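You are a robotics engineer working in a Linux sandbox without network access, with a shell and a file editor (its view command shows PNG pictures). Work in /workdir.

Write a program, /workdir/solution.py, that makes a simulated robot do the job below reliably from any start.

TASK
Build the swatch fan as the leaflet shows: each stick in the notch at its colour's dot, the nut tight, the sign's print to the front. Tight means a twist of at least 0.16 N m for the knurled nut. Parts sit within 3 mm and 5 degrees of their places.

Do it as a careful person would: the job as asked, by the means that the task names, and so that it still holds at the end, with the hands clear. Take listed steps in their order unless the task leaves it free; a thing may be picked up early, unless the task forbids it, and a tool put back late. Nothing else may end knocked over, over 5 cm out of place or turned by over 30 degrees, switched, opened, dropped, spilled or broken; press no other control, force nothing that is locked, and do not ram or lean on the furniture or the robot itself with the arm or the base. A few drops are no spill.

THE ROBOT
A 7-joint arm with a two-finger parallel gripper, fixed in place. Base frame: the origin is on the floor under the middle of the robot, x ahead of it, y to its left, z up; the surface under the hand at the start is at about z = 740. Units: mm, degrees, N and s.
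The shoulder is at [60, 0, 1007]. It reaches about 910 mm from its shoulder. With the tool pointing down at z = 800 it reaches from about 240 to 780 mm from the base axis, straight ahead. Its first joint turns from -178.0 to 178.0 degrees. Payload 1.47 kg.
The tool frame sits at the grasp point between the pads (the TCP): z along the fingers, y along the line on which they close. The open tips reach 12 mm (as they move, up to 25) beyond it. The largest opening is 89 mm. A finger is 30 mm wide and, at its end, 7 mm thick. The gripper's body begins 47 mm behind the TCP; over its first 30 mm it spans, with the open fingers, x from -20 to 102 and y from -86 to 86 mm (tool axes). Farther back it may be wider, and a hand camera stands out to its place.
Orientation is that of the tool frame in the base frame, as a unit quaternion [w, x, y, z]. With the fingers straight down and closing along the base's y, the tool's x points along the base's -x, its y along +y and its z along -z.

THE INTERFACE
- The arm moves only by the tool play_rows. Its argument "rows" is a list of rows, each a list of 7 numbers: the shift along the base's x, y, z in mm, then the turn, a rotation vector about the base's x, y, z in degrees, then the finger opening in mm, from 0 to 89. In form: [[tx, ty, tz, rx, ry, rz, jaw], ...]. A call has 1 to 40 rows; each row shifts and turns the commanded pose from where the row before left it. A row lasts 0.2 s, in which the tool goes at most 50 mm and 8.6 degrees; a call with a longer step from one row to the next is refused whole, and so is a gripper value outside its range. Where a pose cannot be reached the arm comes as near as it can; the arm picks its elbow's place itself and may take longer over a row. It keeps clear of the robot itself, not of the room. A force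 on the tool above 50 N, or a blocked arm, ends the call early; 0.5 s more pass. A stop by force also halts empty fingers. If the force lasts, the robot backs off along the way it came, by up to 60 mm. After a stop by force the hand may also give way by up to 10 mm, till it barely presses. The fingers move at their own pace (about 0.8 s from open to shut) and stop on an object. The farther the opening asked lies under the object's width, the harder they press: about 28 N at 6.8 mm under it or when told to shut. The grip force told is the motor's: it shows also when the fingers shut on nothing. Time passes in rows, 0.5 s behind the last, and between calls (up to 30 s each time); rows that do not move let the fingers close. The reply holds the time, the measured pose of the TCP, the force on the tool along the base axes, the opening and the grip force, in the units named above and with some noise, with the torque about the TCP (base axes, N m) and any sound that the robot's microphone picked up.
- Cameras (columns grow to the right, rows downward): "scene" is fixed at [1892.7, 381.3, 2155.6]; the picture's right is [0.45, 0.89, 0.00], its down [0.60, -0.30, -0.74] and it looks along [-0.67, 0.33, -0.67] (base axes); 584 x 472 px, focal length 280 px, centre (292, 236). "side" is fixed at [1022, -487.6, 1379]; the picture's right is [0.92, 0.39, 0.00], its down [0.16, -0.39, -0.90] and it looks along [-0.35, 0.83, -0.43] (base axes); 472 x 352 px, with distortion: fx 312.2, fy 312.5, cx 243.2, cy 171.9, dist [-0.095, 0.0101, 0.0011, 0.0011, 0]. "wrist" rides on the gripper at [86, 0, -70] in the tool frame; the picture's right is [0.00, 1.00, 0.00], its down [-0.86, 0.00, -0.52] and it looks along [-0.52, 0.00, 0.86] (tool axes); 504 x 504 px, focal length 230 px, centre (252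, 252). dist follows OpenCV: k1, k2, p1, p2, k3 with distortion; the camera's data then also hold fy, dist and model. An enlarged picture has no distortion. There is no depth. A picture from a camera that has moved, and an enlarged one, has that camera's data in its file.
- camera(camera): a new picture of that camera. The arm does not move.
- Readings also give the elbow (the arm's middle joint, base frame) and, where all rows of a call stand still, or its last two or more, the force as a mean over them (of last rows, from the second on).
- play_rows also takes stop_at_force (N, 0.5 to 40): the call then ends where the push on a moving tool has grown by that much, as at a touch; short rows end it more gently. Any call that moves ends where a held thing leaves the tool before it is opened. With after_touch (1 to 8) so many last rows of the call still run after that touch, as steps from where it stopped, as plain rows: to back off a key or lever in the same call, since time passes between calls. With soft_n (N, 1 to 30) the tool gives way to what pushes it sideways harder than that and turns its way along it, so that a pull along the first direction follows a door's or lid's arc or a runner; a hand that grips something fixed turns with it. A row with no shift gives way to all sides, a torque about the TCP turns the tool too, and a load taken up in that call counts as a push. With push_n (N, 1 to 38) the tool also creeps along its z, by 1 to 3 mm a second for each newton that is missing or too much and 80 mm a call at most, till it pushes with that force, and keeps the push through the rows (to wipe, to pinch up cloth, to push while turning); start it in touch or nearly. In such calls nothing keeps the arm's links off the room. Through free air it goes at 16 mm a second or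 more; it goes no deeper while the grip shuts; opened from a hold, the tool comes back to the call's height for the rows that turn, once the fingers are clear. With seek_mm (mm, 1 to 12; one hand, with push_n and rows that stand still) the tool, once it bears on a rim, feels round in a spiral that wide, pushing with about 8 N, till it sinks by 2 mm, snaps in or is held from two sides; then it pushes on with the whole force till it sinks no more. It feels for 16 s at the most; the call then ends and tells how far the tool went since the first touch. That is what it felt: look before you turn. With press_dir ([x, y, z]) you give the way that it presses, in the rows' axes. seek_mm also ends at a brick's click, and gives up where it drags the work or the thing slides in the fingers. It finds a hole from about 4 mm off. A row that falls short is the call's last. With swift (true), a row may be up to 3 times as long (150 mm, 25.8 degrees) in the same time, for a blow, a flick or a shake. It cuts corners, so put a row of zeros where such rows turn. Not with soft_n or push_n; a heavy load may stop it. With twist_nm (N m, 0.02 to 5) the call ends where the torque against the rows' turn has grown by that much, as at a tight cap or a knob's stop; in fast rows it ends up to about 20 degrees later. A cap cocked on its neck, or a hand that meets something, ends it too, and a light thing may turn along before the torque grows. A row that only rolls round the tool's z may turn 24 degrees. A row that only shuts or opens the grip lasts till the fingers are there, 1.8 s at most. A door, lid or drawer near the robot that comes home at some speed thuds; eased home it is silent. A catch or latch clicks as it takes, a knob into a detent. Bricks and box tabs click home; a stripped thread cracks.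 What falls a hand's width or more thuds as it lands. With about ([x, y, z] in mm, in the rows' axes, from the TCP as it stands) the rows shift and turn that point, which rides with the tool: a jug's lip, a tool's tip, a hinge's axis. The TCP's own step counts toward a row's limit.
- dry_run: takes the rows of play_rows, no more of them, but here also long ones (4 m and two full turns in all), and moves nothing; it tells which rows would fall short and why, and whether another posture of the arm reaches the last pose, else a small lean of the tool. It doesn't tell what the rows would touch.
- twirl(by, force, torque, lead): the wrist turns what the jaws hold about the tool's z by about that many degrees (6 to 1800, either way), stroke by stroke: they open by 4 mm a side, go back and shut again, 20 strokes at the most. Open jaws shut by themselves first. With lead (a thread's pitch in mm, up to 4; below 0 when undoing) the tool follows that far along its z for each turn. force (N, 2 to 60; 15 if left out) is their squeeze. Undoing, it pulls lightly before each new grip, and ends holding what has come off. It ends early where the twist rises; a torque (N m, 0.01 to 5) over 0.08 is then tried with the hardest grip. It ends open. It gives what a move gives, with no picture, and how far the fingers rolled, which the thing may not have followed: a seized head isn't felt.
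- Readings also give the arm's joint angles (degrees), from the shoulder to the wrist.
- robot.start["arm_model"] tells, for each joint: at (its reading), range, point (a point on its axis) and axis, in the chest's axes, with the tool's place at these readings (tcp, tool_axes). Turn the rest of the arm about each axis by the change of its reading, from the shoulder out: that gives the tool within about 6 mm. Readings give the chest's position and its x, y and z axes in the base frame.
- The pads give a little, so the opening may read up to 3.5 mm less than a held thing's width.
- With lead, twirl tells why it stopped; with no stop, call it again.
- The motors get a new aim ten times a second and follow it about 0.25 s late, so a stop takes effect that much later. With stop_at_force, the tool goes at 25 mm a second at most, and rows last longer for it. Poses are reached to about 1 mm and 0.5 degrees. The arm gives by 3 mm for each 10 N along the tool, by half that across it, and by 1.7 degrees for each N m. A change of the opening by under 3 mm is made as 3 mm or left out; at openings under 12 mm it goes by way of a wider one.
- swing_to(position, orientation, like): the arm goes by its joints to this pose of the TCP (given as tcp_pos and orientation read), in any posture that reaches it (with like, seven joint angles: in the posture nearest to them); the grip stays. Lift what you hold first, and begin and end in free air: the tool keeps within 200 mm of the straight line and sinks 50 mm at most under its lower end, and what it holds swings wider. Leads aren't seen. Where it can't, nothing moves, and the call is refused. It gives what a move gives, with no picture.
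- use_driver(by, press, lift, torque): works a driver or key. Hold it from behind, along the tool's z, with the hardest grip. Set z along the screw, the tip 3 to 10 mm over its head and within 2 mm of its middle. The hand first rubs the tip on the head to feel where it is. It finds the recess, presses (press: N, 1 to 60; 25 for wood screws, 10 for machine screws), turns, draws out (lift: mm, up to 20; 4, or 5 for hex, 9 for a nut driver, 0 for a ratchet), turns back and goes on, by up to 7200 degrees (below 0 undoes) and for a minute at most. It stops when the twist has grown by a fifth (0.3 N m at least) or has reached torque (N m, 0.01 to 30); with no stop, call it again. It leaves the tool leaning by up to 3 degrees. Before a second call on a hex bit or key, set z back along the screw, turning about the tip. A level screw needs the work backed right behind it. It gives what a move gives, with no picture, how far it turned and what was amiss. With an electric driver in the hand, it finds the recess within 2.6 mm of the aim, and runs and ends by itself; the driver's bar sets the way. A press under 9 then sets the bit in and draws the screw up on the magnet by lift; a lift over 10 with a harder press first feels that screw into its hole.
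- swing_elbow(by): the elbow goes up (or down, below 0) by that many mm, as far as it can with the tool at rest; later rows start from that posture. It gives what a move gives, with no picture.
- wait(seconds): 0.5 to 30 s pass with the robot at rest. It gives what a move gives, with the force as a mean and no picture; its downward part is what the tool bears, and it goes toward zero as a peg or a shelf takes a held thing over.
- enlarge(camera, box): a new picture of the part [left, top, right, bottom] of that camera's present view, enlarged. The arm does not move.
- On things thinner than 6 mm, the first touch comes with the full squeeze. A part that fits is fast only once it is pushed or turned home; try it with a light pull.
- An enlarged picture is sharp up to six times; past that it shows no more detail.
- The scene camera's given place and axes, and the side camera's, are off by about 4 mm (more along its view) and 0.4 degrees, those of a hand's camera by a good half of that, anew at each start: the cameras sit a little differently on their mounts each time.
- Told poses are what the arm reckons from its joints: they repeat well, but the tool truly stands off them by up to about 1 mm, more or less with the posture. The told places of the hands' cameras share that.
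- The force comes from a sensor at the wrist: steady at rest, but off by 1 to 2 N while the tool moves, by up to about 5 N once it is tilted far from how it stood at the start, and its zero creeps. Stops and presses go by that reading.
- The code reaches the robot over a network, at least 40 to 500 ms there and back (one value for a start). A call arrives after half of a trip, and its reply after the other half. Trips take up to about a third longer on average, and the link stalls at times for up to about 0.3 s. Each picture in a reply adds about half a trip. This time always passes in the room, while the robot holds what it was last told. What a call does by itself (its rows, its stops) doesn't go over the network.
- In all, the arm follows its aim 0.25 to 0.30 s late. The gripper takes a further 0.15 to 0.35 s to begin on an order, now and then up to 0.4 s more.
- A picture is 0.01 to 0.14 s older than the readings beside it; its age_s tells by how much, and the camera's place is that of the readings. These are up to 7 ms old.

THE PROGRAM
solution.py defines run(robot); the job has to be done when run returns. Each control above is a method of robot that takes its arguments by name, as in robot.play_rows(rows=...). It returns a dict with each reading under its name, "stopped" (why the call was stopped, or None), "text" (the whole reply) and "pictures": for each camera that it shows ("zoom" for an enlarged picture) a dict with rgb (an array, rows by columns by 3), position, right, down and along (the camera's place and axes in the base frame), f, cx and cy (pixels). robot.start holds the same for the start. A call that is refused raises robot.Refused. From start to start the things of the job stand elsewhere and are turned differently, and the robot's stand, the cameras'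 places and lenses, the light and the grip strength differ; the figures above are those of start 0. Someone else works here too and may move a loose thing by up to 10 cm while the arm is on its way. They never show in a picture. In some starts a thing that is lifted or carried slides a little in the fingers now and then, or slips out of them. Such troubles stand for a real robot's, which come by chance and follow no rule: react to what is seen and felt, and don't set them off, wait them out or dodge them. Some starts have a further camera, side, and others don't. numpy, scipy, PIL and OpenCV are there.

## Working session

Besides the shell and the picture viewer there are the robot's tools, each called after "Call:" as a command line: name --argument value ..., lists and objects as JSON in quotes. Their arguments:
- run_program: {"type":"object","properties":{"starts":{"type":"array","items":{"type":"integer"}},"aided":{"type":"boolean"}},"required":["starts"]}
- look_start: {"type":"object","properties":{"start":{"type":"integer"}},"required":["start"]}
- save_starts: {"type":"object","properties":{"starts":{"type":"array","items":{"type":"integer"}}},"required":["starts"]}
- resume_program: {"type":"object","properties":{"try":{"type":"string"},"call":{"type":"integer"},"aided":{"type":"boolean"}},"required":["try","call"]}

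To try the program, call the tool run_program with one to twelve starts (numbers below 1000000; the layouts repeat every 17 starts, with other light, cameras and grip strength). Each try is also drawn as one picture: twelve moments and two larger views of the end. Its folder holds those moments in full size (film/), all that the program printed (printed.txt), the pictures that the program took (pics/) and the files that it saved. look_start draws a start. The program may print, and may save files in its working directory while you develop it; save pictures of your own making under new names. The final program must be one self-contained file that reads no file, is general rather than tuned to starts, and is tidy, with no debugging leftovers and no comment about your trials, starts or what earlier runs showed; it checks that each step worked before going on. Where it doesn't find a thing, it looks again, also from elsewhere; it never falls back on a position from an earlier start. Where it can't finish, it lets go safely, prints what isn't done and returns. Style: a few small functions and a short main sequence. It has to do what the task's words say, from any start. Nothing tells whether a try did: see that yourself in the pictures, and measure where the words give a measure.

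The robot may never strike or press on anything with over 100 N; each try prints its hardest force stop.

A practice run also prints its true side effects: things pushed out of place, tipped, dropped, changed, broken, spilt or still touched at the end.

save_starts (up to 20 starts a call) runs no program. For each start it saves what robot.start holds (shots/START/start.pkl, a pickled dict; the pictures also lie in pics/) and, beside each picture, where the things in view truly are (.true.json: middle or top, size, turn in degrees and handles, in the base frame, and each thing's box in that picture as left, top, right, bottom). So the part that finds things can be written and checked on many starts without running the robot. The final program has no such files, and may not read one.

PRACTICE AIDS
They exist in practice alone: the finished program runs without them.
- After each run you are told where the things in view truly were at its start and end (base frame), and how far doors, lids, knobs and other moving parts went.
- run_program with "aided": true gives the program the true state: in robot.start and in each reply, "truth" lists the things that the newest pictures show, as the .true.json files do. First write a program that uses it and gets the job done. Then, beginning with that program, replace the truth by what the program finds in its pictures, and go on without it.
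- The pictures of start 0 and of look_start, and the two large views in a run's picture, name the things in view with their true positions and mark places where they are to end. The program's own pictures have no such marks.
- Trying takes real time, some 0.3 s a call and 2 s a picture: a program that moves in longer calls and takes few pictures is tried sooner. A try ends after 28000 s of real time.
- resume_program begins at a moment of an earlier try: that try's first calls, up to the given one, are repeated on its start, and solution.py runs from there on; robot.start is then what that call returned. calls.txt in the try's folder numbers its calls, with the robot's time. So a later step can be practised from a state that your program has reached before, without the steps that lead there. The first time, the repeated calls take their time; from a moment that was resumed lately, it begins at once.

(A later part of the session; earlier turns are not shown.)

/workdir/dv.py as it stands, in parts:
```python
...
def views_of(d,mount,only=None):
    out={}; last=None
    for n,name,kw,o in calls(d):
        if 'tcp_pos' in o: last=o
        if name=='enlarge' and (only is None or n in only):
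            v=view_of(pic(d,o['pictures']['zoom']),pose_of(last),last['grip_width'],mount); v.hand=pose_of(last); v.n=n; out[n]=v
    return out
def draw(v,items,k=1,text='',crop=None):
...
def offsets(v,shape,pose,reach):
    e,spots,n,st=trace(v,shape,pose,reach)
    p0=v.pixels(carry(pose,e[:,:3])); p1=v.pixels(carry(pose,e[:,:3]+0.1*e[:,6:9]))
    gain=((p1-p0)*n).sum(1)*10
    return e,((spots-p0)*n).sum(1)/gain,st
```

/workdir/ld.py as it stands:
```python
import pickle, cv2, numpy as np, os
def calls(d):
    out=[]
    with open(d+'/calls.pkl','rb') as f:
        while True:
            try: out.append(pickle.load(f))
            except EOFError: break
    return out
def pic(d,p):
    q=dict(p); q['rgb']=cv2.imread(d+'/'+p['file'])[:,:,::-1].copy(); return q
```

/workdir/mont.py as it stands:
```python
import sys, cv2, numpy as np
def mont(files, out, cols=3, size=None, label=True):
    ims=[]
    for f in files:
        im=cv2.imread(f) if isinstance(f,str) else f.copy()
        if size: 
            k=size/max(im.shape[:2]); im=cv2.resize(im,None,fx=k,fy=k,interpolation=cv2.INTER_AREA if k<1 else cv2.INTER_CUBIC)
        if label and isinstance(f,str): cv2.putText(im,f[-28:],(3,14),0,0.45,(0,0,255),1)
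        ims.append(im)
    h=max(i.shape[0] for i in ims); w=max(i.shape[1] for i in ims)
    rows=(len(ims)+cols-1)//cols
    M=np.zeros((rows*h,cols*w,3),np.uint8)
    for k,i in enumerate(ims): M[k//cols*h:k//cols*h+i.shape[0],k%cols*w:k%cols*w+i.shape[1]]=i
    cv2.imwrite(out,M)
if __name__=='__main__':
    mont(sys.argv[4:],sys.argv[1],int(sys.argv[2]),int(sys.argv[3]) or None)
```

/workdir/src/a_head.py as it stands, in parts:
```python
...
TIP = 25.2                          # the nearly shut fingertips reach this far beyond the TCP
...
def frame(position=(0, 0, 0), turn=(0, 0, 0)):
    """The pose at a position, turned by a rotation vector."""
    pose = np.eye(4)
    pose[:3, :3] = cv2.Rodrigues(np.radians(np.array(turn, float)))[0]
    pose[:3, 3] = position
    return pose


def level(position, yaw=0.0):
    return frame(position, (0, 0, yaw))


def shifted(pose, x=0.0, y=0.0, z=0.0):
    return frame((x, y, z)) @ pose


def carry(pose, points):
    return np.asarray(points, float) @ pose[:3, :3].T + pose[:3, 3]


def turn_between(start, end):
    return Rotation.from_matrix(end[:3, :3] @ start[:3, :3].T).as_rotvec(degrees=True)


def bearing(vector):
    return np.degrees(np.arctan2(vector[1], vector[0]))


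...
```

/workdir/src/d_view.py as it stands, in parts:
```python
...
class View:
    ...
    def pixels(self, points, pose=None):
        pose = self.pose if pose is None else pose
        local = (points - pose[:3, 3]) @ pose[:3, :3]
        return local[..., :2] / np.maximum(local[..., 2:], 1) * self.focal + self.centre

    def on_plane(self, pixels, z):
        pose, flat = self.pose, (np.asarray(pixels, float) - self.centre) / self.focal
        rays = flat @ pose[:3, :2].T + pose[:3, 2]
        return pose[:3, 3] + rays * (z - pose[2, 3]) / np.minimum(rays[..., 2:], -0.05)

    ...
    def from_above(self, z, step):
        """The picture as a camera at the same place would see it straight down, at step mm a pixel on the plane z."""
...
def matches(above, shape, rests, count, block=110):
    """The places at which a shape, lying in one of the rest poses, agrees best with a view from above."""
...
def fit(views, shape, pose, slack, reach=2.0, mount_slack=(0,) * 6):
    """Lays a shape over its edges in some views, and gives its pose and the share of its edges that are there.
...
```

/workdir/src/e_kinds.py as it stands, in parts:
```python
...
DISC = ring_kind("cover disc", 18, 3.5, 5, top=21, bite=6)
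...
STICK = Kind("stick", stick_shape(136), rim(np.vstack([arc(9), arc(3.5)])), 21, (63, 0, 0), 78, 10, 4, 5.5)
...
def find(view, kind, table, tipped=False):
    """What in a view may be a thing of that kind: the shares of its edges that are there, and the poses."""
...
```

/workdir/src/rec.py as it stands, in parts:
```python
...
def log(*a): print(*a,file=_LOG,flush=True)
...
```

```bash
cd /workdir; cut -c1-200 runs/014_start1/log.txt | sed -n '/== the collar$/,$p' | grep -v enlarge | head -64
```

```text
== the collar
guess 0.77 [421.34 578.69 753.49] 0 True
#40 69.3s/95 swing_to {} [421.1, 578.8, 875.3] [56, 49, 2, 59, -2, 71, -151] F [0.2, 0.0, 0.4] w 0.0 16.5 
#41 71.0s/96 play_rows {'rows': (2, [0.0, 0.0, 0.0, 0.0, 0.0, 0.0], 34.0)} [421.1, 578.7, 875.0] [56, 49, 2, 59, -2, 71, -151] F [0.4, -0.1, 0.3] w 34.1 0.0 
#43 73.8s/99 swing_to {} [420.9, 578.8, 875.1] [58, 49, 0, 59, 0, 71, -61] F [0.1, 0.1, 0.6] w 34.1 0.1 
sight collar None [421.35 578.69 747.49] [(0.79, array([421.56, 580.13, 752.58]), 0.0, 0), (0.79, array([421.55, 580.13, 752.58]), 0.0, 0)]
#45 76.4s/102 swing_to {} [420.9, 579.6, 875.6] [52, 49, 9, 59, -8, 71, -111] F [-0.1, 0.1, 0.3] w 34.1 0.1 
#46 78.3s/104 swing_to {} [421.6, 580.4, 875.7] [46, 51, 21, 57, -17, 73, -159] F [0.2, 0.1, 0.7] w 34.1 0.1 
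#47 82.4s/107 play_rows {'rows': (17, [-0.0, -0.3, -83.9, 0.0, -0.0, -0.0], 34.0), 'stop_at_force': 5} [421.8, 579.9, 791.6] [46, 56, 21, 63, -19, 63, -157] F [0.3, 0.0, 0.7] w 34.1 0.0 
#48 85.6s/109 play_rows {'rows': (13, [-0.2, 0.2, -19.8, 0.1, 0.0, 0.1], 34.0), 'stop_at_force': 3} [421.8, 579.9, 772.8] [46, 58, 20, 63, -20, 61, -157] F [0.1, 0.4, 0.3] w 34.1 0.0 
#49 87.3s/110 play_rows {'rows': (2, [0.0, 0.0, 0.0, 0.0, 0.0, 0.0], 14.0)} [421.7, 579.9, 772.7] [46, 58, 20, 63, -20, 61, -158] F [0.0, 0.2, 0.4] w 14.0 0.1 
#50 89.0s/111 play_rows {'rows': (2, [0.0, 0.0, 0.0, 0.0, 0.0, 0.0], 34.0)} [421.7, 579.9, 772.7] [46, 58, 20, 63, -20, 61, -158] F [0.1, 0.1, 0.4] w 34.1 0.0 
TROUBLE the collar the fingers missed it
#51 90.7s/113 play_rows {'rows': (5, [0.0, 0.0, 122.7, 0.0, 0.0, 0.0], 34.0)} [421.2, 580.2, 895.2] [46, 51, 23, 55, -18, 76, -159] F [0.1, 0.3, 0.4] w 34.1 0.1 
#52 91.7s/113 play_rows {'rows': (1, [0.0, 0.0, 20.0, 0.0, 0.0, 0.0], 34.0)} [421.5, 580.2, 915.3] [46, 51, 23, 52, -18, 79, -160] F [0.0, 0.1, 0.9] w 34.1 0.0 
#53 93.4s/115 play_rows {'rows': (2, [0.0, 0.0, 0.0, 0.0, 0.0, 0.0], 0.0)} [421.3, 580.2, 915.4] [46, 51, 23, 52, -18, 79, -159] F [-0.1, 0.2, 0.6] w 0.0 17.7 
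#54 97.3s/118 swing_to {} [355.8, 474.9, 990.2] [54, 8, 3, 105, 0, 55, 0] F [0.1, -0.1, 0.7] w 0.0 17.9 
guess 0.75 [495.07 627.79 752.33] 0 True
#56 100.9s/123 swing_to {} [475.8, 608.5, 874.7] [57, 52, -2, 57, 0, 58, 11] F [-0.1, 0.2, 0.3] w 0.0 17.2 
#57 102.5s/125 play_rows {'rows': (2, [0.0, 0.0, 0.0, 0.0, 0.0, 0.0], 34.0)} [475.7, 608.8, 875.1] [57, 52, -2, 57, 0, 58, 11] F [0.2, 0.2, 0.4] w 34.1 0.1 
#59 105.3s/127 swing_to {} [475.7, 608.5, 874.8] [57, 52, -1, 58, 0, 57, -78] F [0.3, 0.3, 0.4] w 34.1 0.1 
sight collar None [495.07 627.79 746.33] [(0.86, array([494.94, 628.54, 752.47]), 39.9, 0), (0.86, array([494.94, 628.53, 752.46]), -0.0, 0)]
#61 109.5s/132 swing_to {} [473.9, 610.6, 875.0] [58, 53, -3, 56, 0, 59, 17] F [0.0, 0.2, 0.3] w 34.1 0.0 
#62 113.8s/135 play_rows {'rows': (18, [17.0, 14.6, -83.3, 0.1, -0.0, 0.3], 34.0), 'stop_at_force': 5} [490.3, 625.0, 791.6] [57, 66, -3, 46, 0, 56, 16] F [-0.1, -0.4, 0.4] w 34.1 0.1 
#63 117.0s/137 play_rows {'rows': (13, [0.6, 0.2, -19.9, 0.0, -0.1, -0.4], 34.0), 'stop_at_force': 3} [489.9, 625.5, 772.7] [57, 68, -3, 46, 0, 54, 17] F [0.2, -0.1, 0.5] w 34.1 0.0 
#64 119.2s/139 play_rows {'rows': (2, [0.0, 0.0, 0.0, 0.0, 0.0, 0.0], 14.0)} [489.9, 625.6, 773.1] [57, 68, -3, 46, 0, 54, 17] F [0.2, 0.0, 0.6] w 21.6 21.9 
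#65 120.6s/141 play_rows {'rows': (4, [0.0, 0.0, 16.0, 0.0, 0.0, 0.0], 14.0)} [489.8, 625.5, 788.9] [57, 66, -3, 46, 0, 55, 17] F [0.0, -0.2, 0.5] w 21.6 21.3 
#66 122.2s/143 play_rows {'rows': (5, [-21.6, -17.8, 132.5, 0.0, 0.0, 0.0], 14.0)} [468.6, 606.4, 921.2] [58, 49, -3, 54, -1, 64, 17] F [-0.1, 0.2, -0.1] w 21.6 21.6 
#67 124.7s/146 swing_to {} [390.6, 352.4, 915.7] [48, -1, -1, 131, 0, 38, 0] F [0.2, 0.1, 0.9] w 21.6 21.7 
#68 130.0s/151 play_rows {'rows': (23, [0.1, 0.4, -114.9, -0.1, -0.1, 0.3], 14.0), 'stop_at_force': 5} [390.2, 352.7, 800.1] [47, 12, 0, 136, 1, 18, -1] F [0.1, -0.1, 0.5] w 21.6 21.8 
#69 133.2s/155 play_rows {'rows': (10, [0.5, 0.1, -15.3, -0.1, -0.2, -0.3], 14.0), 'stop_at_force': 3} [390.5, 352.9, 786.8] [48, 15, -1, 136, 0, 16, 0] F [-0.1, 0.0, 0.7] w 21.6 21.5 stopped in row 1
#70 134.8s/156 play_rows {'rows': (2, [0.0, 0.0, 0.0, 0.0, 0.0, 0.0], 30.0)} [390.6, 352.9, 786.8] [48, 15, -1, 136, 0, 16, 0] F [0.0, 0.0, 0.1] w 30.4 0.0 
#71 136.3s/157 play_rows {'rows': (4, [0.0, 0.0, 20.0, 0.0, 0.0, 0.0], 30.0)} [390.4, 352.8, 806.8] [47, 11, -1, 136, 0, 19, 0] F [-0.1, 0.0, 0.5] w 30.4 0.1 
#72 137.5s/158 play_rows {'rows': (3, [0.0, 0.0, 68.6, 0.0, 0.0, 0.0], 30.0)} [390.2, 352.6, 875.9] [47, 2, 0, 133, 0, 31, 0] F [0.1, -0.1, 0.3] w 30.4 0.1 
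#73 139.3s/159 play_rows {'rows': (2, [0.0, 0.0, 39.3, 0.0, 0.0, 0.0], 30.0)} [390.8, 353.0, 913.8] [47, -1, 0, 131, 0, 38, 0] F [0.1, 0.2, 0.2] w 30.4 0.1 
#74 141.5s/161 play_rows {'rows': (2, [0.0, 0.0, 0.0, 0.0, 0.0, 0.0], 0.0)} [390.4, 353.1, 914.9] [47, -1, 0, 131, 0, 38, 0] F [0.1, 0.2, 0.4] w 0.0 17.9 
#75 142.7s/162 swing_to {} [339.9, 298.4, 990.6] [46, -20, 0, 136, 0, 53, 0] F [0.0, 0.3, 0.9] w 0.0 17.9 
guess 0.65 [602.32  40.55 751.15] 41 True
#77 175.1s/233 swing_to {} [473.0, 168.2, 932.9] [27, -5, -6, 130, 2, 50, -67] F [0.3, 0.0, 0.6] w 0.0 18.3 
#78 177.2s/235 swing_to {} [605.7, 37.8, 875.2] [4, 20, 0, 106, 0, 53, -135] F [0.3, 0.2, 0.1] w 0.0 17.9 
#79 178.8s/236 play_rows {'rows': (2, [0.0, 0.0, 0.0, 0.0, 0.0, 0.0], 34.0)} [605.6, 38.0, 875.3] [4, 20, 0, 106, 0, 53, -135] F [0.1, 0.1, 0.4] w 34.1 0.0 
#81 181.7s/239 swing_to {} [606.0, 38.3, 875.5] [5, 20, -1, 106, 0, 53, -45] F [0.0, 0.1, 0.7] w 34.1 0.1 
sight collar None [605.3   37.99 746.62] [(0.32, array([598.04,  50.45, 763.16]), 0.5, 23), (0.27, array([602.65,  45.4 , 749.42]), 162.4, 43)]
#83 183.2s/241 play_rows {'rows': (2, [0.0, 0.0, 39.7, 0.0, 0.0, 0.0], 34.0)} [605.2, 38.0, 915.4] [5, 17, -1, 103, 0, 59, -45] F [0.0, -0.2, 0.4] w 34.1 0.1 
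#84 184.8s/242 play_rows {'rows': (2, [0.0, 0.0, 0.0, 0.0, 0.0, 0.0], 0.0)} [605.3, 38.0, 915.3] [5, 17, -1, 103, 0, 59, -45] F [0.2, -0.1, 0.6] w 0.0 17.9 
#85 186.6s/244 swing_to {} [525.4, 32.2, 990.2] [7, -8, -3, 125, 0, 53, 0] F [0.1, -0.1, 0.9] w 0.0 17.9 
guess 0.62 [395.06 357.17 753.54] 34 True
#87 191.6s/251 swing_to {} [396.5, 355.3, 875.6] [45, 10, 1, 120, 0, 49, -82] F [0.1, -0.1, 0.3] w 0.0 17.9 
#88 193.2s/253 play_rows {'rows': (2, [0.0, 0.0, 0.0, 0.0, 0.0, 0.0], 34.0)} [397.0, 354.8, 875.4] [45, 10, 1, 120, 0, 49, -82] F [0.3, -0.3, 0.4] w 34.1 0.1 
sight collar None [397.15 354.6  748.54] [(0.86, array([394.84, 356.88, 765.9 ]), -0.0, 0)]
#90 195.2s/255 swing_to {} [394.5, 356.9, 875.0] [47, 10, 0, 120, 0, 49, -42] F [0.2, -0.1, 0.6] w 34.1 0.0 
#91 198.7s/258 play_rows {'rows': (14, [0.3, -0.0, -69.9, 0.1, 0.1, 0.2], 34.0), 'stop_at_force': 5} [394.6, 356.9, 805.1] [47, 17, 0, 123, 0, 38, -43] F [0.1, -0.2, 0.7] w 34.1 0.1 
#92 201.9s/261 play_rows {'rows': (13, [0.2, -0.0, -20.0, 0.2, -0.0, -0.0], 34.0), 'stop_at_force': 3} [394.8, 356.9, 785.6] [46, 20, 0, 123, 0, 36, -43] F [0.2, -0.1, 0.8] w 34.1 0.1 
#93 203.8s/264 play_rows {'rows': (2, [0.0, 0.0, 0.0, 0.0, 0.0, 0.0], 14.0)} [394.8, 356.9, 785.6] [46, 20, 0, 123, 0, 36, -43] F [0.2, -0.1, 0.8] w 21.6 21.3 
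#94 205.3s/266 play_rows {'rows': (4, [0.0, 0.0, 16.0, 0.0, 0.0, 0.0], 14.0)} [394.8, 356.8, 801.6] [46, 18, 0, 123, 0, 38, -43] F [0.1, -0.3, 0.2] w 21.6 21.6 
#95 206.5s/267 play_rows {'rows': (3, [0.6, -0.1, 79.8, 0.0, 0.0, 0.0], 14.0)} [395.5, 356.1, 881.5] [45, 9, 1, 120, 0, 50, -43] F [0.4, 0.0, 0.4] w 21.6 20.8 
#96 210.2s/272 swing_to {} [471.7, 323.2, 882.1] [40, 15, -2, 112, 0, 51, 96] F [0.0, -0.2, 0.5] w 21.6 21.5 
  held 0.79 [-0.23  0.15  0.09] [-0.    0.11 -0.  ]
  stand 0.63 [-0.42  0.08  0.  ] 0.07
#99 211.8s/276 play_rows {'rows': (3, [-0.5, 0.4, -8.3, 0.2, 0.1, 0.3], 14.0)} [471.1, 323.3, 873.5] [40, 15, -2, 113, 0, 50, 96] F [0.3, -0.1, 0.7] w 21.6 21.4 
#100 212.9s/278 play_rows {'rows': (2, [0.1, 0.3, -4.7, -0.2, 0.3, -0.2], 14.0)} [470.9, 324.3, 868.6] [40, 16, -2, 113, 1, 50, 96] F [0.2, -0.1, 0.5] w 21.6 21.5 
#101 215.3s/281 play_rows {'rows': (9, [0.3, -0.7, -8.8, -0.0, -0.3, 0.1], 14.0), 'stop_at_force': 2.5} [470.8, 323.7, 860.4] [40, 17, -2, 113, 0, 48, 96] F [0.4, -0.2, 0.5] w 21.6 22.1 
  entry -5.4 [-0.39  0.07  0.59] [0.4, -0.2, 0.5]
#102 218.7s/287 play_rows {'rows': (14, [0.4, -0.1, -65.9, 0.2, 0.1, 0.1], 14.0), 'stop_at_force': 6} [471.2, 322.7, 793.9] [37, 23, 0, 116, 0, 39, 96] F [0.6, 0.5, 0.4] w 21.6 21.0 
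```

View /workdir/runs/014_start22/film.png

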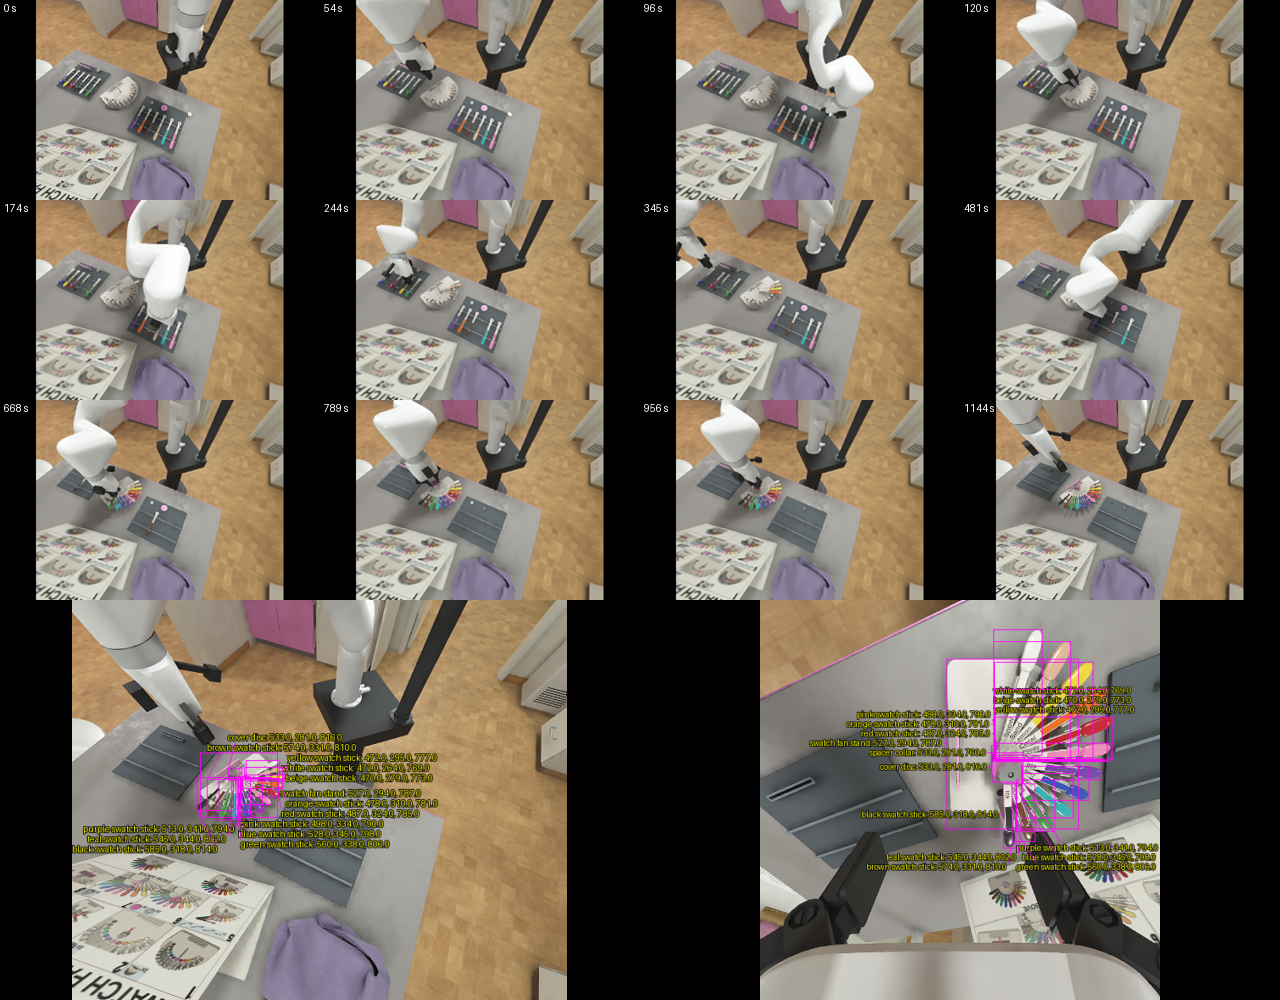

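```bash
cd /workdir; cut -c1-220 runs/014_start1/log.txt | sed -n '/== the white stick$/,$p' | grep -v enlarge | sed 's/stop_at_force/saf/; s/play_rows//; s/ 0.0,//g' | head -24; echo ....; grep -n 'stopped' runs/014_start1/log.txt | cut -c1-330
```

```text
== the white stick
guess 0.82 [622.99  84.48 769.1 ] 1 True
#108 226.5s/298 swing_to {} [645.0, 129.6, 875.1] [12, 29, 0, 92, 0, 58, 128] F [-0.1, -0.2, 0.7] w 28.3 0.1 
#109 227.9s/299  {'rows': (2, [0.0, 0.0], 22.0)} [644.9, 131.2, 875.4] [12, 29, 0, 92, 0, 58, 128] F [0.3, 0.4] w 21.6 0.0 
sight stick 0 [649.76 141.51 768.59] [(0.85, array([624.44,  86.41, 764.95]), 64.7, 0), (0.43, array([678.65, 201.24, 762.43]), -115.3, 1)]
#111 231.9s/303  {'rows': (15, [1.7, 2.2, -71.1, -0.0, 0.3, 0.1], 22.0), 'saf': 5} [646.8, 132.9, 805.1] [12, 36, 0, 93, 0, 50, 128] F [0.2, -0.5, 0.5] w 21.6 0.1 
#112 235.2s/306  {'rows': (13, [-0.2, 0.5, -20.3, 0.1, -0.4, 0.1], 22.0), 'saf': 3} [646.3, 133.1, 783.8] [12, 37, 0, 94, 0, 47, 127] F [0.2, -0.1, 0.5] w 21.6 0.0 
#113 241.0s/319  {'rows': (2, [0.0, 0.0], 2.0)} [646.8, 133.1, 785.5] [12, 37, 0, 94, 0, 47, 127] F [-0.1, 3.5] w 0.0 4.9 
#114 242.4s/321  {'rows': (2, [0.0, 0.0], 22.0)} [646.5, 133.0, 783.9] [12, 37, 0, 95, 0, 47, 127] F [0.3, -0.5, 0.6] w 22.1 0.1 
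TROUBLE the white stick the fingers missed it
#115 243.9s/323  {'rows': (4, [0.0, 111.5, 0.0], 22.0)} [646.0, 132.6, 894.6] [13, 28, 0, 90, 0, 61, 127] F [0.1, 0.1, 0.1] w 22.1 0.1 
#116 244.7s/323  {'rows': (1, [0.0, 20.6, 0.0], 22.0)} [646.4, 133.2, 916.2] [13, 27, 0, 88, 0, 64, 127] F [0.1, 0.9] w 22.1 0.0 
#117 246.4s/325  {'rows': (2, [0.0, 0.0], 0.0)} [646.8, 133.1, 916.6] [13, 27, 0, 88, 0, 64, 127] F [-0.1, -0.2, 0.6] w 0.0 17.9 
#118 249.7s/329 swing_to {} [545.4, 73.6, 990.6] [5, -4, 2, 120, 0, 53, 0] F [0.1, -0.1, 0.2] w 0.0 18.0 
guess 0.81 [625.4   86.08 768.54] 1 True
#120 253.7s/334 swing_to {} [647.3, 132.9, 874.9] [12, 30, 0, 91, 0, 58, 127] F [0.2, 0.1] w 0.0 17.9 
#121 255.3s/335  {'rows': (2, [0.0, 0.0], 22.0)} [647.2, 132.9, 875.1] [12, 30, 0, 91, 0, 58, 127] F [0.2, -0.1] w 22.1 0.1 
sight stick 0 [652.11 143.13 767.69] [(0.88, array([624.94,  86.24, 764.91]), 65.0, 0), (0.43, array([678.59, 201.3 , 762.35]), -115.0, 1)]
#123 259.5s/339  {'rows': (15, [-0.3, 0.5, -70.8, -0.1, -0.1, 0.0], 22.0), 'saf': 5} [647.7, 133.0, 804.3] [13, 36, 0, 94, 0, 49, 127] F [0.3, -0.3, 0.3] w 22.1 0.1 
#124 262.8s/342  {'rows': (13, [-0.8, 0.4, -19.5, -0.1, -0.1, 0.2], 22.0), 'saf': 3} [646.5, 132.9, 784.9] [13, 37, 0, 94, 0, 47, 127] F [0.5, 0.4] w 22.1 0.1 
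#125 264.4s/346  {'rows': (2, [0.0, 0.0], 2.0)} [646.5, 132.6, 785.7] [13, 37, 0, 94, 0, 47, 127] F [-0.6, -0.4, 3.8] w 1.3 1.0 
#126 266.1s/349  {'rows': (2, [0.0, 0.0], 22.0)} [646.0, 132.8, 785.2] [13, 37, 0, 94, 0, 47, 127] F [0.3, 0.1, 0.2] w 22.1 0.0 
TROUBLE the white stick the fingers missed it
#127 267.5s/351  {'rows': (4, [0.0, 110.2, 0.0], 22.0)} [645.8, 132.6, 894.6] [14, 29, -1, 89, 0, 61, 127] F [0.0, -0.1, -0.1] w 22.1 0.0 
....
40:#37 57.2s/75 play_rows {'rows': (31, [-0.4, 0.1, -18.3, -0.2, 0.5, 0.0], 0.0), 'stop_at_force': 2.5} [472.7, 327.7, 859.0] [35, 18, 3, 112, -1, 49, -133] F [0.1, 0.2, 0.3] w 0.0 15.9 stopped in row 18: the force on the tool changed by as much as was asked; the commanded pose now lies on the row's line, as far along as the too
41:#38 58.8s/77 play_rows {'rows': (18, [-0.5, 0.2, -10.5, 0.1, -0.0, 0.0], 0.0), 'stop_at_force': 2.5} [472.7, 327.7, 859.0] [35, 18, 3, 112, -1, 49, -133] F [0.2, 0.2, 0.5] w 0.0 15.9 stopped in row 5: the force on the tool changed by as much as was asked; the commanded pose now lies on the row's line, as far along as the tool
80:#69 133.2s/155 play_rows {'rows': (10, [0.5, 0.1, -15.3, -0.1, -0.2, -0.3], 14.0), 'stop_at_force': 3} [390.5, 352.9, 786.8] [48, 15, -1, 136, 0, 16, 0] F [-0.1, 0.0, 0.7] w 21.6 21.5 stopped in row 10: the force on the tool changed by as much as was asked; the commanded pose now lies on the row's line, as far along as the to
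121:#103 220.6s/290 play_rows {'rows': (5, [-0.0, 0.9, -7.4, -0.3, -0.1, -0.4], 14.0), 'stop_at_force': 3} [470.9, 324.0, 787.9] [38, 24, 0, 116, 0, 38, 97] F [0.3, 0.1, 1.3] w 21.6 21.3 stopped in row 5: the force on the tool changed by as much as was asked; the commanded pose now lies on the row's line, as far along as the too
182:#149 310.5s/399 play_rows {'rows': (2, [0.0, 0.0, 0.0, 0.0, 0.0, 0.0], 2.0)} [643.0, 136.2, 785.8] [13, 36, 0, 96, 0, 46, 128] F [0.0, -0.1, 1.0] w 2.1 0.0 stops so far: 1, the hardest at 50 N | stopped in row 1: the force on the tool passed its limit at 50 N (the readings are from after the stop); the commanded pose is now 
```

```bash
cd /workdir; cut -c1-200 runs/014_start25/log.txt | sed -n '/== the white stick$/,$p' | grep -v '^#' | head -60; echo; cut -c1-200 runs/014_start28/log.txt | sed -n '/== the cover disc$/,$p' | grep -v '^#' | head -48
```

```text
== the white stick
guess 0.78 [594.38 188.65 764.35] 0 True
sight stick 0 [648.25 221.31 764.3 ] [(0.84, array([595.98, 186.89, 762.5 ]), 31.1, 0), (0.41, array([702.89, 251.39, 761.76]), -148.9, 0)]
  held 0.61 [ 0.25 -1.12  0.2 ] [-0.    0.08  0.43]
  stand 0.68 [-0.01 -0.04  0.  ] -0.02
  entry -5.2 [0.56 0.36 0.82] [0.6, 0.2, 0.0]
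  down [0.16 0.26 5.12] [2.4, 0.5, -0.7]
TROUBLE the white stick it does not go down to its place
  seated 0.16 [ 0.01  0.83 -0.  ] [ 0.    0.03 -0.81] None
guess 0.89 [321.75 386.18 757.32] 0 True
sight stick 0 [361.01 336.91 757.72] [(0.77, array([322.39, 385.82, 757.49]), -51.5, 0)]
TROUBLE the white stick something is in the fingers' way
guess 0.9 [321.99 385.93 755.64] 1 True
sight stick 0 [361.33 336.72 756.32] [(0.79, array([322.27, 385.36, 757.37]), -51.1, 1), (0.32, array([401.2 , 286.28, 760.89]), 128.6, 0)]
TROUBLE the white stick something is in the fingers' way
guess 0.86 [321.88 386.04 755.64] 0 True
sight stick 0 [361.14 336.77 756.13] [(0.76, array([322.49, 385.57, 757.34]), -51.5, 1), (0.35, array([401.26, 286.08, 760.52]), 128.3, 1)]
TROUBLE the white stick something is in the fingers' way
guess 0.87 [321.88 386.03 755.25] 1 True
sight stick 0 [361.16 336.78 755.94] [(0.73, array([322.44, 385.72, 757.54]), -51.4, 1), (0.31, array([401.3 , 285.38, 759.82]), 126.9, 0)]
TROUBLE the white stick the fingers missed it
guess 0.92 [328.65 391.32 756.75] 0 True
sight stick 0 [368.42 342.46 757.22] [(0.86, array([328.72, 391.08, 757.42]), -51.1, 1)]
  held 0.6 [-0.3   0.38  0.91] [0.   0.58 0.03]
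  stand 0.66 [-1.2  -0.45  0.  ] 0.06
  entry -6.7 [-0.34  0.43 -0.66] [0.2, 0.0, -0.2]
  down [ 0.16 -0.77 -0.36] [0.7, 0.0, -0.1]
  seated 0.74 [ 0.46 -0.18 -0.3 ] [-0.01 -0.36 -0.17] 0
== the white stick @ 160
== the beige stick
guess 0.93 [212.79 556.43 766.23] 0 True
sight stick 1 [257.29 601.02 765.74] [(0.83, array([214.42, 557.63, 762.26]), 45.0, 0)]
  held 0.78 [ 0.29  0.47 -0.81] [-0.    0.1   0.43]
  stand 0.68 [-0.14  0.09  0.  ] -0.02
  entry -5.7 [-0.28  0.2   0.26] [0.4, 0.0, -0.1]
  down [ 0.02 -0.1   0.56] [-0.1, 0.1, -0.1]
  seated 0.8 [ 0.16 -0.41 -0.05] [-0.08 -0.3   0.04] 0
== the beige stick @ 180
== the yellow stick
guess 0.92 [663.99  70.82 768.19] 0 True
sight stick 2 [717.83 103.54 767.8 ] [(0.84, array([665.85,  71.49, 762.44]), 31.1, 0)]
  held 0.77 [-0.59 -0.82 -0.74] [0.   0.17 0.25]
  stand 0.63 [-0.39 -0.26  0.  ] 0.02
  entry -5.1 [0.6  0.42 0.89] [0.4, 0.1, 0.1]
  down [0.2  0.12 0.39] [3.0, -0.7, 0.6]
  seated 0.84 [0.39 0.14 0.13] [ 0.13 -0.8   0.16] 2
== the yellow stick @ 202
== the orange stick
guess 0.91 [275.68 493.79 765.72] 0 True
sight stick 3 [320.16 538.4  765.5 ] [(0.82, array([278.07, 493.68, 762.54]), 45.0, 0)]
  held 0.82 [ 0.58  0.51 -1.27] [ 0.    0.26 -0.07]
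  stand 0.59 [0.27 0.09 0.  ] -0.04
  entry -7.3 [ 0.15  0.33 -1.25] [0.4, 0.2, 0.1]
  down [0.35 0.13 0.15] [-0.2, 0.1, 0.0]
  seated 0.86 [ 0.25 -0.5   0.23] [ 0.06 -0.66  0.23] 3
== the orange stick @ 222
== the red stick
guess 0.9 [641.   108.69 767.65] 0 True
sight stick 4 [694.89 141.33 767.27] [(0.87, array([642.58, 109.76, 762.79]), 31.1, 1)]
TROUBLE the red stick the fingers missed it

== the cover disc
guess 0.98 [133.28 513.77 764.59] 0 True
sight cover disc None [133.28 513.77 762.09] [(0.89, array([133.5 , 515.  , 762.05]), -0.0, 0)]
  held 0.28 [-0.02  0.17 -1.31] [-0.    0.73 -0.  ]
TROUBLE the cover disc it cannot be made out in the fingers
  seated 0.22 [ 0.52 -0.07  0.11] [-0.16  0.02 -0.  ] False
guess 0.64 [411.55 417.21 756.35] 0 True
sight cover disc None [411.55 417.22 753.85] [(0.93, array([411.44, 417.99, 758.74]), -0.0, 0)]
  held 0.7 [-0.55 -0.03  0.63] [ 0.   -0.37  0.  ]
  stand 0.43 [-0.42  0.04  0.  ] -0.11
  entry -6.0 [-0.32  0.3  -0.03] [-0.1, 1.5, -0.3]
  down [ 0.48 -0.   -0.33] [-0.1, 1.5, -0.4]
  seated 0.71 [ 0.15  0.23 -0.51] [-0.67 -0.33 -0.  ] False
== the cover disc @ 358
== the washer
guess 0.88 [186.05 454.19 762.23] 0 True
sight washer None [186.05 454.19 761.33] [(0.6, array([186.46, 455.39, 762.28]), -0.0, 0)]
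  held 0.84 [-0.21 -0.03 -0.31] [-0.   -0.23 -0.  ]
  stand 0.48 [0.19 0.17 0.  ] 0.1
  entry -5.6 [0.07 0.59 0.38] [-0.2, 1.5, 0.0]
  down [-0.43 -0.01  0.28] [-0.2, 1.2, -0.1]
  seated 0.69 [-0.36 -0.67 -0.53] [-0.55 -0.22  0.  ] False
== the washer @ 378
== the nut
guess 0.9 [507.98 127.77 762.43] 0 True
sight nut None [507.99 127.75 755.43] [(0.83, array([508.08, 128.34, 762.19]), -0.0, 0)]
  held 0.89 [-0.56 -0.08  0.07] [-0.   -0.16  0.  ]
  stand 0.43 [-0.18 -0.28  0.  ] -0.11
  entry -6.2 [-0.1   0.11 -0.23] [-0.3, 1.5, -0.3]
  down [-0.    0.01 -0.93] [-1.2, 1.1, -0.3]
  seated 0.97 [-0.6   0.06 -0.01] [-0.02 -0.05  0.  ] False
== the nut @ 398
== tightening the nut
  seated 0.97 [-0.68  0.09  0.06] [-0.17 -0.    0.  ] False
  seated 0.98 [-0.38 -0.15  0.46] [-0.11 -0.03  0.  ] False
== tightening the nut @ 409
== the sign
guess 0.91 [604.98  66.34 781.8 ] 0 True
sight sign None [605.    66.36 766.8 ] [(0.31, array([598.05,  66.97, 781.94]), 146.8, 3), (0.3, array([611.07,  78.08, 778.59]), 147.7, 0)]
guess 1.0 [605.2   66.47 782.46] 0 True
sight sign None [605.22  66.46 767.46] [(0.43, array([605.97,  67.79, 781.31]), 144.5, 1), (0.29, array([612.7 ,  75.11, 782.05]), 153.1, 0)]
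guess 1.0 [605.1   66.52 781.93] 0 True
sight sign None [605.11  66.52 766.93] [(0.46, array([606.51,  68.55, 781.91]), 150.8, 1), (0.35, array([653.79, 116.61, 785.72]), 147.5, 4)]
guess 0.66 [345.75 382.45 782.59] 1 True
sight sign None [345.57 382.31 767.6 ] [(0.42, array([333.2 , 392.34, 779.85]), 42.1, 1), (0.41, array([344.89, 389.95, 779.77]), 42.3, 2)]
guess 0.64 [606.82 -14.91 781.94] 0 True
sight sign None [606.79 -14.88 766.94] [(0.28, array([608.78,  65.72, 781.05]), 149.7, 0), (0.21, array([622.76,  46.23, 782.8 ]), 149.7, 0)]
guess 0.64 [ 229.   -170.01  782.3 ] 0 True
```

```bash
cd /workdir; cat > lg.sh <<'EOF'
#!/bin/sh
# lg.sh run from-pattern lines
sed -n "/$2/,\$p" runs/$1/log.txt | head -${3:-30} | sed -E 's/stop_at_force/saf/; s/play_rows //; s/, -?0\.[0-4], -?0\.[0-4], -?0\.[0-4]\]/]/; s/\[-?[0-9]+, -?[0-9]+, -?[0-9]+, -?[0-9]+, -?[0-9]+, -?[0-9]+, -?[0-9]+\] //; s/the force on the tool changed by as much.*/touch/; s/.rows.: //; s/s\/[0-9]+ /s /; s/enlarge.*/pic/' | cut -c1-${4:-170}
EOF
chmod +x lg.sh; ./lg.sh 014_start25 '== the red stick$' 14; ./lg.sh 014_start28 '== the cover disc$' 16 | grep pic;  ./lg.sh 014_start28 '== the sign$' 20 | grep pic; grep -h calib runs/014_start*/log.txt | cut -c1-110; for s in 22 28; do grep '^sight stick' runs/014_start$s/log.txt | sed -E 's/.*\[\(([0-9.]+), array\(\[ *[-0-9.]+ *, *[-0-9.]+ *, *([0-9.]+).*/\1:\2/' | cut -c1-30 | tr '\n' ' '; echo; done
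```

```text
== the red stick
guess 0.9 [641.   108.69 767.65] 0 True
#223 414.4s swing_to {} [684.7, 137.2, 875.1] F [0.3, 0.0, 0.1] w 17.2 0.0 
#224 416.5s {(2, [0.0, 0.0, 0.0], 22.0)} [685.7, 136.1, 875.3] F [0.3, -0.1, 0.0] w 22.4 0.1 
#225 pic
sight stick 4 [694.89 141.33 767.27] [(0.87, array([642.58, 109.76, 762.79]), 31.1, 1)]
#226 420.9s {(15, [1.4, 0.6, -72.7], 22.0), 'saf': 5} [687.0, 135.5, 803.2] F [0.3, 0.1, 0.1] w 22.0 0.0 
#227 424.1s {(13, [0.1, 1.2, -20.1], 22.0), 'saf': 3} [687.1, 136.7, 783.6] F [0.4, 0.3, 0.1] w 22.0 0.1 
#228 426.1s {(2, [0.0, 0.0, 0.0], 2.0)} [687.3, 136.5, 785.2] F [0.7, -0.5, 3.3] w 0.0 22.5 
#229 427.8s {(2, [0.0, 0.0, 0.0], 22.0)} [686.7, 136.7, 783.7] F [0.4, 0.0, -0.2] w 22.0 0.0 
TROUBLE the red stick the fingers missed it
#230 429.4s {(4, [0.0, 0.0, 111.5], 22.0)} [686.8, 136.9, 895.1] F [0.0, 0.3, 0.3] w 22.0 0.0 
#231 430.4s {(1, [0.0, 0.0, 19.9], 22.0)} [687.2, 137.2, 915.5] F [0.4, 0.4, 0.2] w 22.0 0.1 
#232 431.9s {(2, [0.0, 0.0, 0.0], 0.0)} [687.1, 137.2, 915.4] F [0.3, 0.6, -0.2] w 0.0 22.8 
#317 pic
#325 pic
#412 pic
#414 pic
#418 pic
#421 pic
#423 pic
calib 0.6854880307141544 [471.69 323.4  752.27] -48.862722782518304 [ 3.07  0.21 -0.12  0.11 -0.07 -0.04]
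calib 0.6816547836034751 [471.69 323.4  754.2 ] -48.87267740115778 [ 3.11  1.35 -1.78  0.14 -0.08 -0.05] [[-0.
calib 0.7427971098766805 [533.39 281.38 753.42] 25.990133510693614 [ 1.95 -0.26 -0.28  0.03  0.21  0.14]
calib 0.7390667347701306 [533.39 281.39 753.2 ] 25.99464191719411 [ 1.79 -0.4  -0.07  0.03  0.24  0.16] [[-0.1
calib 0.7425758456280668 [407.64 329.39 754.51] -51.288258825858776 [ 1.   -1.08 -0.96  0.06 -0.1  -0.06]
calib 0.7432859815699825 [407.64 329.39 754.  ] -51.283284594488826 [ 1.06 -1.31 -0.52  0.07 -0.11 -0.07] [[0.
calib 0.7696258307082098 [377.07 339.29 752.69] -138.61201486308173 [ 1.32 -1.98 -1.27  0.09 -0.03 -0.03]
calib 0.768810972307149 [377.07 339.29 753.9 ] -138.6062531256704 [ 1.33 -1.27 -2.31  0.11 -0.03 -0.03] [[0.05
0.88:761.67 0.85:761.5 0.86:761.34 0.84:761.62 0.8:761.5 0.88:761.24 0.83:761.84 0.85:761.61 0.86:762.58 0.87:761.57 0.82:761.76 0.86:761.71 0.84:762.2 0.92:761.55 0.93:761.87 
0.87:761.73 0.86:761.87 0.86:761.92 0.83:761.9 0.87:762.7 0.85:760.99 0.84:762.19 0.87:762.32 0.85:761.78 0.84:762.03 0.9:761.73 0.9:762.27 
```

```bash
cd /workdir; cat > t14.py <<'EOF'
from dv import *
v=views_of('runs/014_start1',np.array([3.11,1.35,-1.78,0.14,-0.08,-0.05]),(110,))[110]
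s,p=max(find(v,STICK,740.2),key=lambda r:r[0]); print(s,p[:3,3],carry(p,(136,0,0)))
q,t=fit([v],STICK.shape,level(v.on_plane(v.pixels(p[:3,3]),760.7),bearing(p[:3,0])),(2,2,0,0,0,1)); print(t,q[:3,3])
ims=[cv2.resize(draw(v,[(STICK.shape,x)],1),(440,440)) for x in (p,q)]
vs=views_of('runs/014_start28',np.array([1.33,-1.27,-2.31,0.11,-0.03,-0.03]),(325,412,414,421))
ims+=[cv2.resize(draw(w,[],1,str(n)),(440,440)) for n,w in vs.items()]
mont(ims,'v/a.png',3,None,False)
for x in (p,q):
    e,o,st=offsets(v,STICK.shape,x,1.0); r=np.hypot(e[:,0],e[:,1]); top=(e[:,11]>0)&(st>0.5)
    print([round(float(np.median(o[m&top])),2) for m in (abs(r-9)<0.01,r<4,(e[:,0]>10)&(e[:,2]==0),e[:,0]>130,(e[:,2]==-1)&(e[:,0]<125))])
EOF
python3 t14.py
```

```text
0.8507533175331337 [624.45  86.43 764.95] [682.46 209.43 765.25]
0.6856650496646394 [625.03  87.41 760.7 ]
[0.01, 0.28, -0.0, -0.13, 0.57]
[0.27, 0.22, 0.11, 1.46, 0.82]
```

View /workdir/v/a.png

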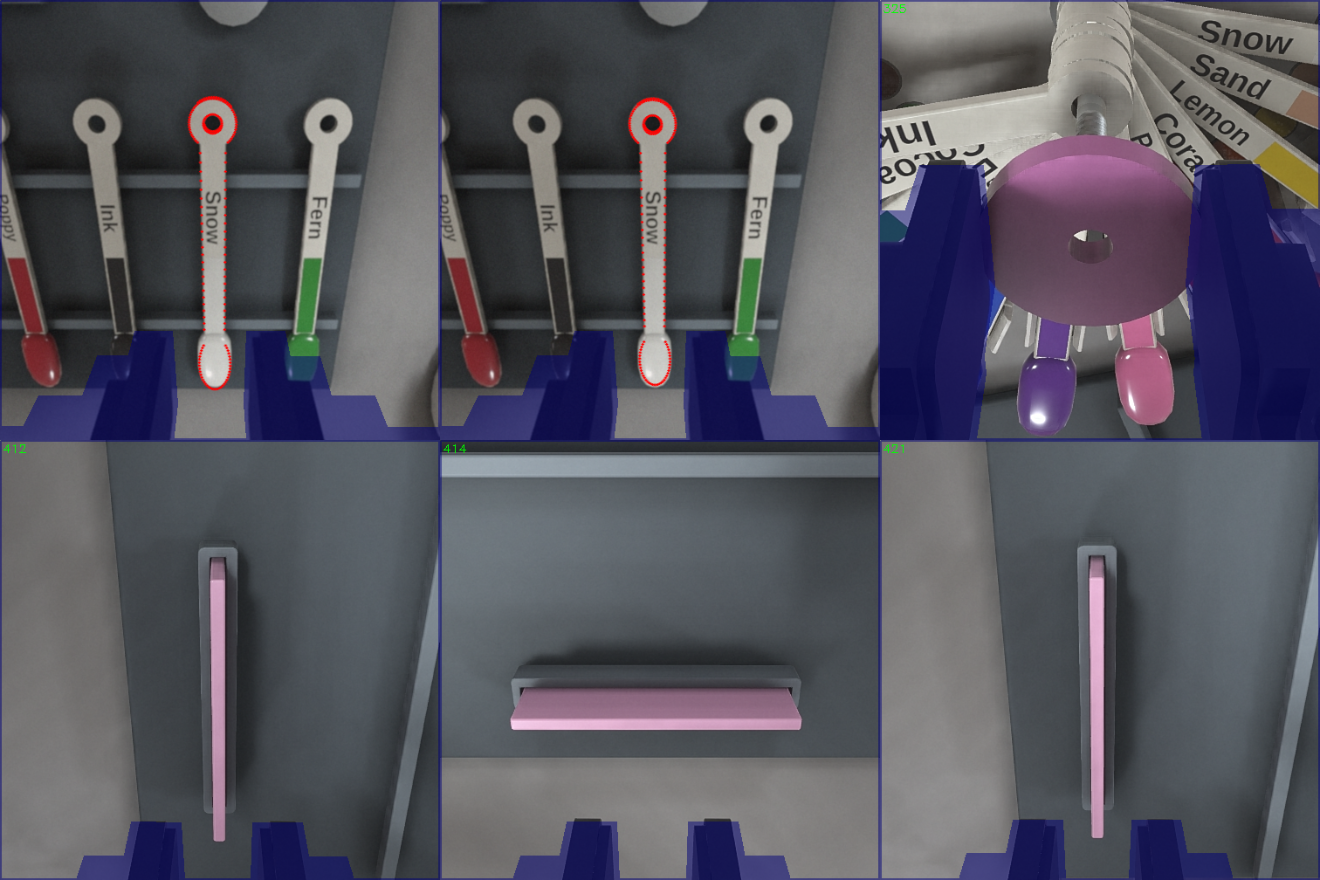

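```bash
cd /workdir; cat > t14.py <<'EOF'
from dv import *
vs=views_of('runs/014_start28',np.array([1.33,-1.27,-2.31,0.11,-0.03,-0.03]),(325,))
v=vs[325]; e=v.hand@frame((0,0,TIP-6),(0,180,0)); ims=[]
for z in (0,-2,-4):
  for _,st in matches(v.from_above(e[2,3]+z,0.3),DISC.shape,[shifted(e,z=z)],2):
    p,s=fit([v],DISC.shape,st,(2,1,2,0,2,0),1.0); q,t=fit([v],DISC.shape,p,(2,2,3,5,8,0),2.0); print(z,(np.linalg.inv(e)@st)[:3,3],round(s,2),(np.linalg.inv(e)@p)[:3,3],'|',round(t,2),(np.linalg.inv(e)@q)[:3,3],turn_between(np.eye(4),np.linalg.inv(e)@q))
    ims.append(cv2.resize(draw(v,[(DISC.shape,q)],1),(400,400)))
mont(ims,'v/a.png',3,None,False)
EOF
python3 t14.py; ./lg.sh 014_start28 '== the cover disc$' 17
```

```text
== the cover disc
guess 0.98 [133.28 513.77 764.59] 0 True
#315 584.4s swing_to {} [132.8, 514.0, 874.9] F [-0.2, 0.9, -0.2] w 17.2 0.1 
#316 586.2s {(2, [0.0, 0.0, 0.0], 48.0)} [132.9, 514.2, 875.0] F [0.0, 0.9, -0.2] w 48.0 0.1 
#317 pic
sight cover disc None [133.28 513.77 762.09] [(0.89, array([133.5 , 515.  , 762.05]), -0.0, 0)]
#318 591.3s swing_to {} [133.6, 515.0, 874.6] F [-0.1, 1.1, -0.4] w 48.0 0.1 
#319 595.1s {(15, [-0.1, -0.0, -73.4], 48.0), 'saf': 5} [133.4, 515.0, 801.1] F [-0.3, 1.0, -0.5] w 48.0 0.1 
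#320 598.5s {(13, [0.1, -0.0, -19.9], 48.0), 'saf': 3} [133.1, 515.0, 782.1] F [-0.2, 1.3, -0.1] w 48.0 0.0 
#321 600.6s {(2, [0.0, 0.0, 0.0], 28.0)} [133.1, 515.0, 782.3] F [-0.1, 1.2, -0.1] w 35.2 21.6 
#322 602.5s {(4, [0.0, 0.0, 16.0], 28.0)} [133.4, 515.1, 798.8] F [-0.3, 1.3, -0.4] w 35.2 22.0 
#323 603.8s {(3, [0.0, 0.0, 76.3], 28.0)} [133.1, 514.9, 874.0] F [-0.3, 1.3, -0.7] w 35.2 21.9 
#324 605.8s swing_to {} [377.4, 339.3, 875.2] F [0.2, 1.2, -0.5] w 35.2 22.1 
#325 pic
  held 0.28 [-0.02  0.17 -1.31] [-0.    0.73 -0.  ]
TROUBLE the cover disc it cannot be made out in the fingers
#326 607.3s {(1, [0.0, 0.0, 19.9], 28.0)} [376.6, 340.2, 894.3] F [0.3, 0.9, -0.9] w 35.2 21.9 Traceback (most recent call last):
  File "/workdir/t14.py", line 8, in <module>
    mont(ims,'v/a.png',3,None,False)
    ~~~~^^^^^^^^^^^^^^^^^^^^^^^^^^^^
  File "/workdir/mont.py", line 10, in mont
    h=max(i.shape[0] for i in ims); w=max(i.shape[1] for i in ims)
ValueError: max() iterable argument is empty
```

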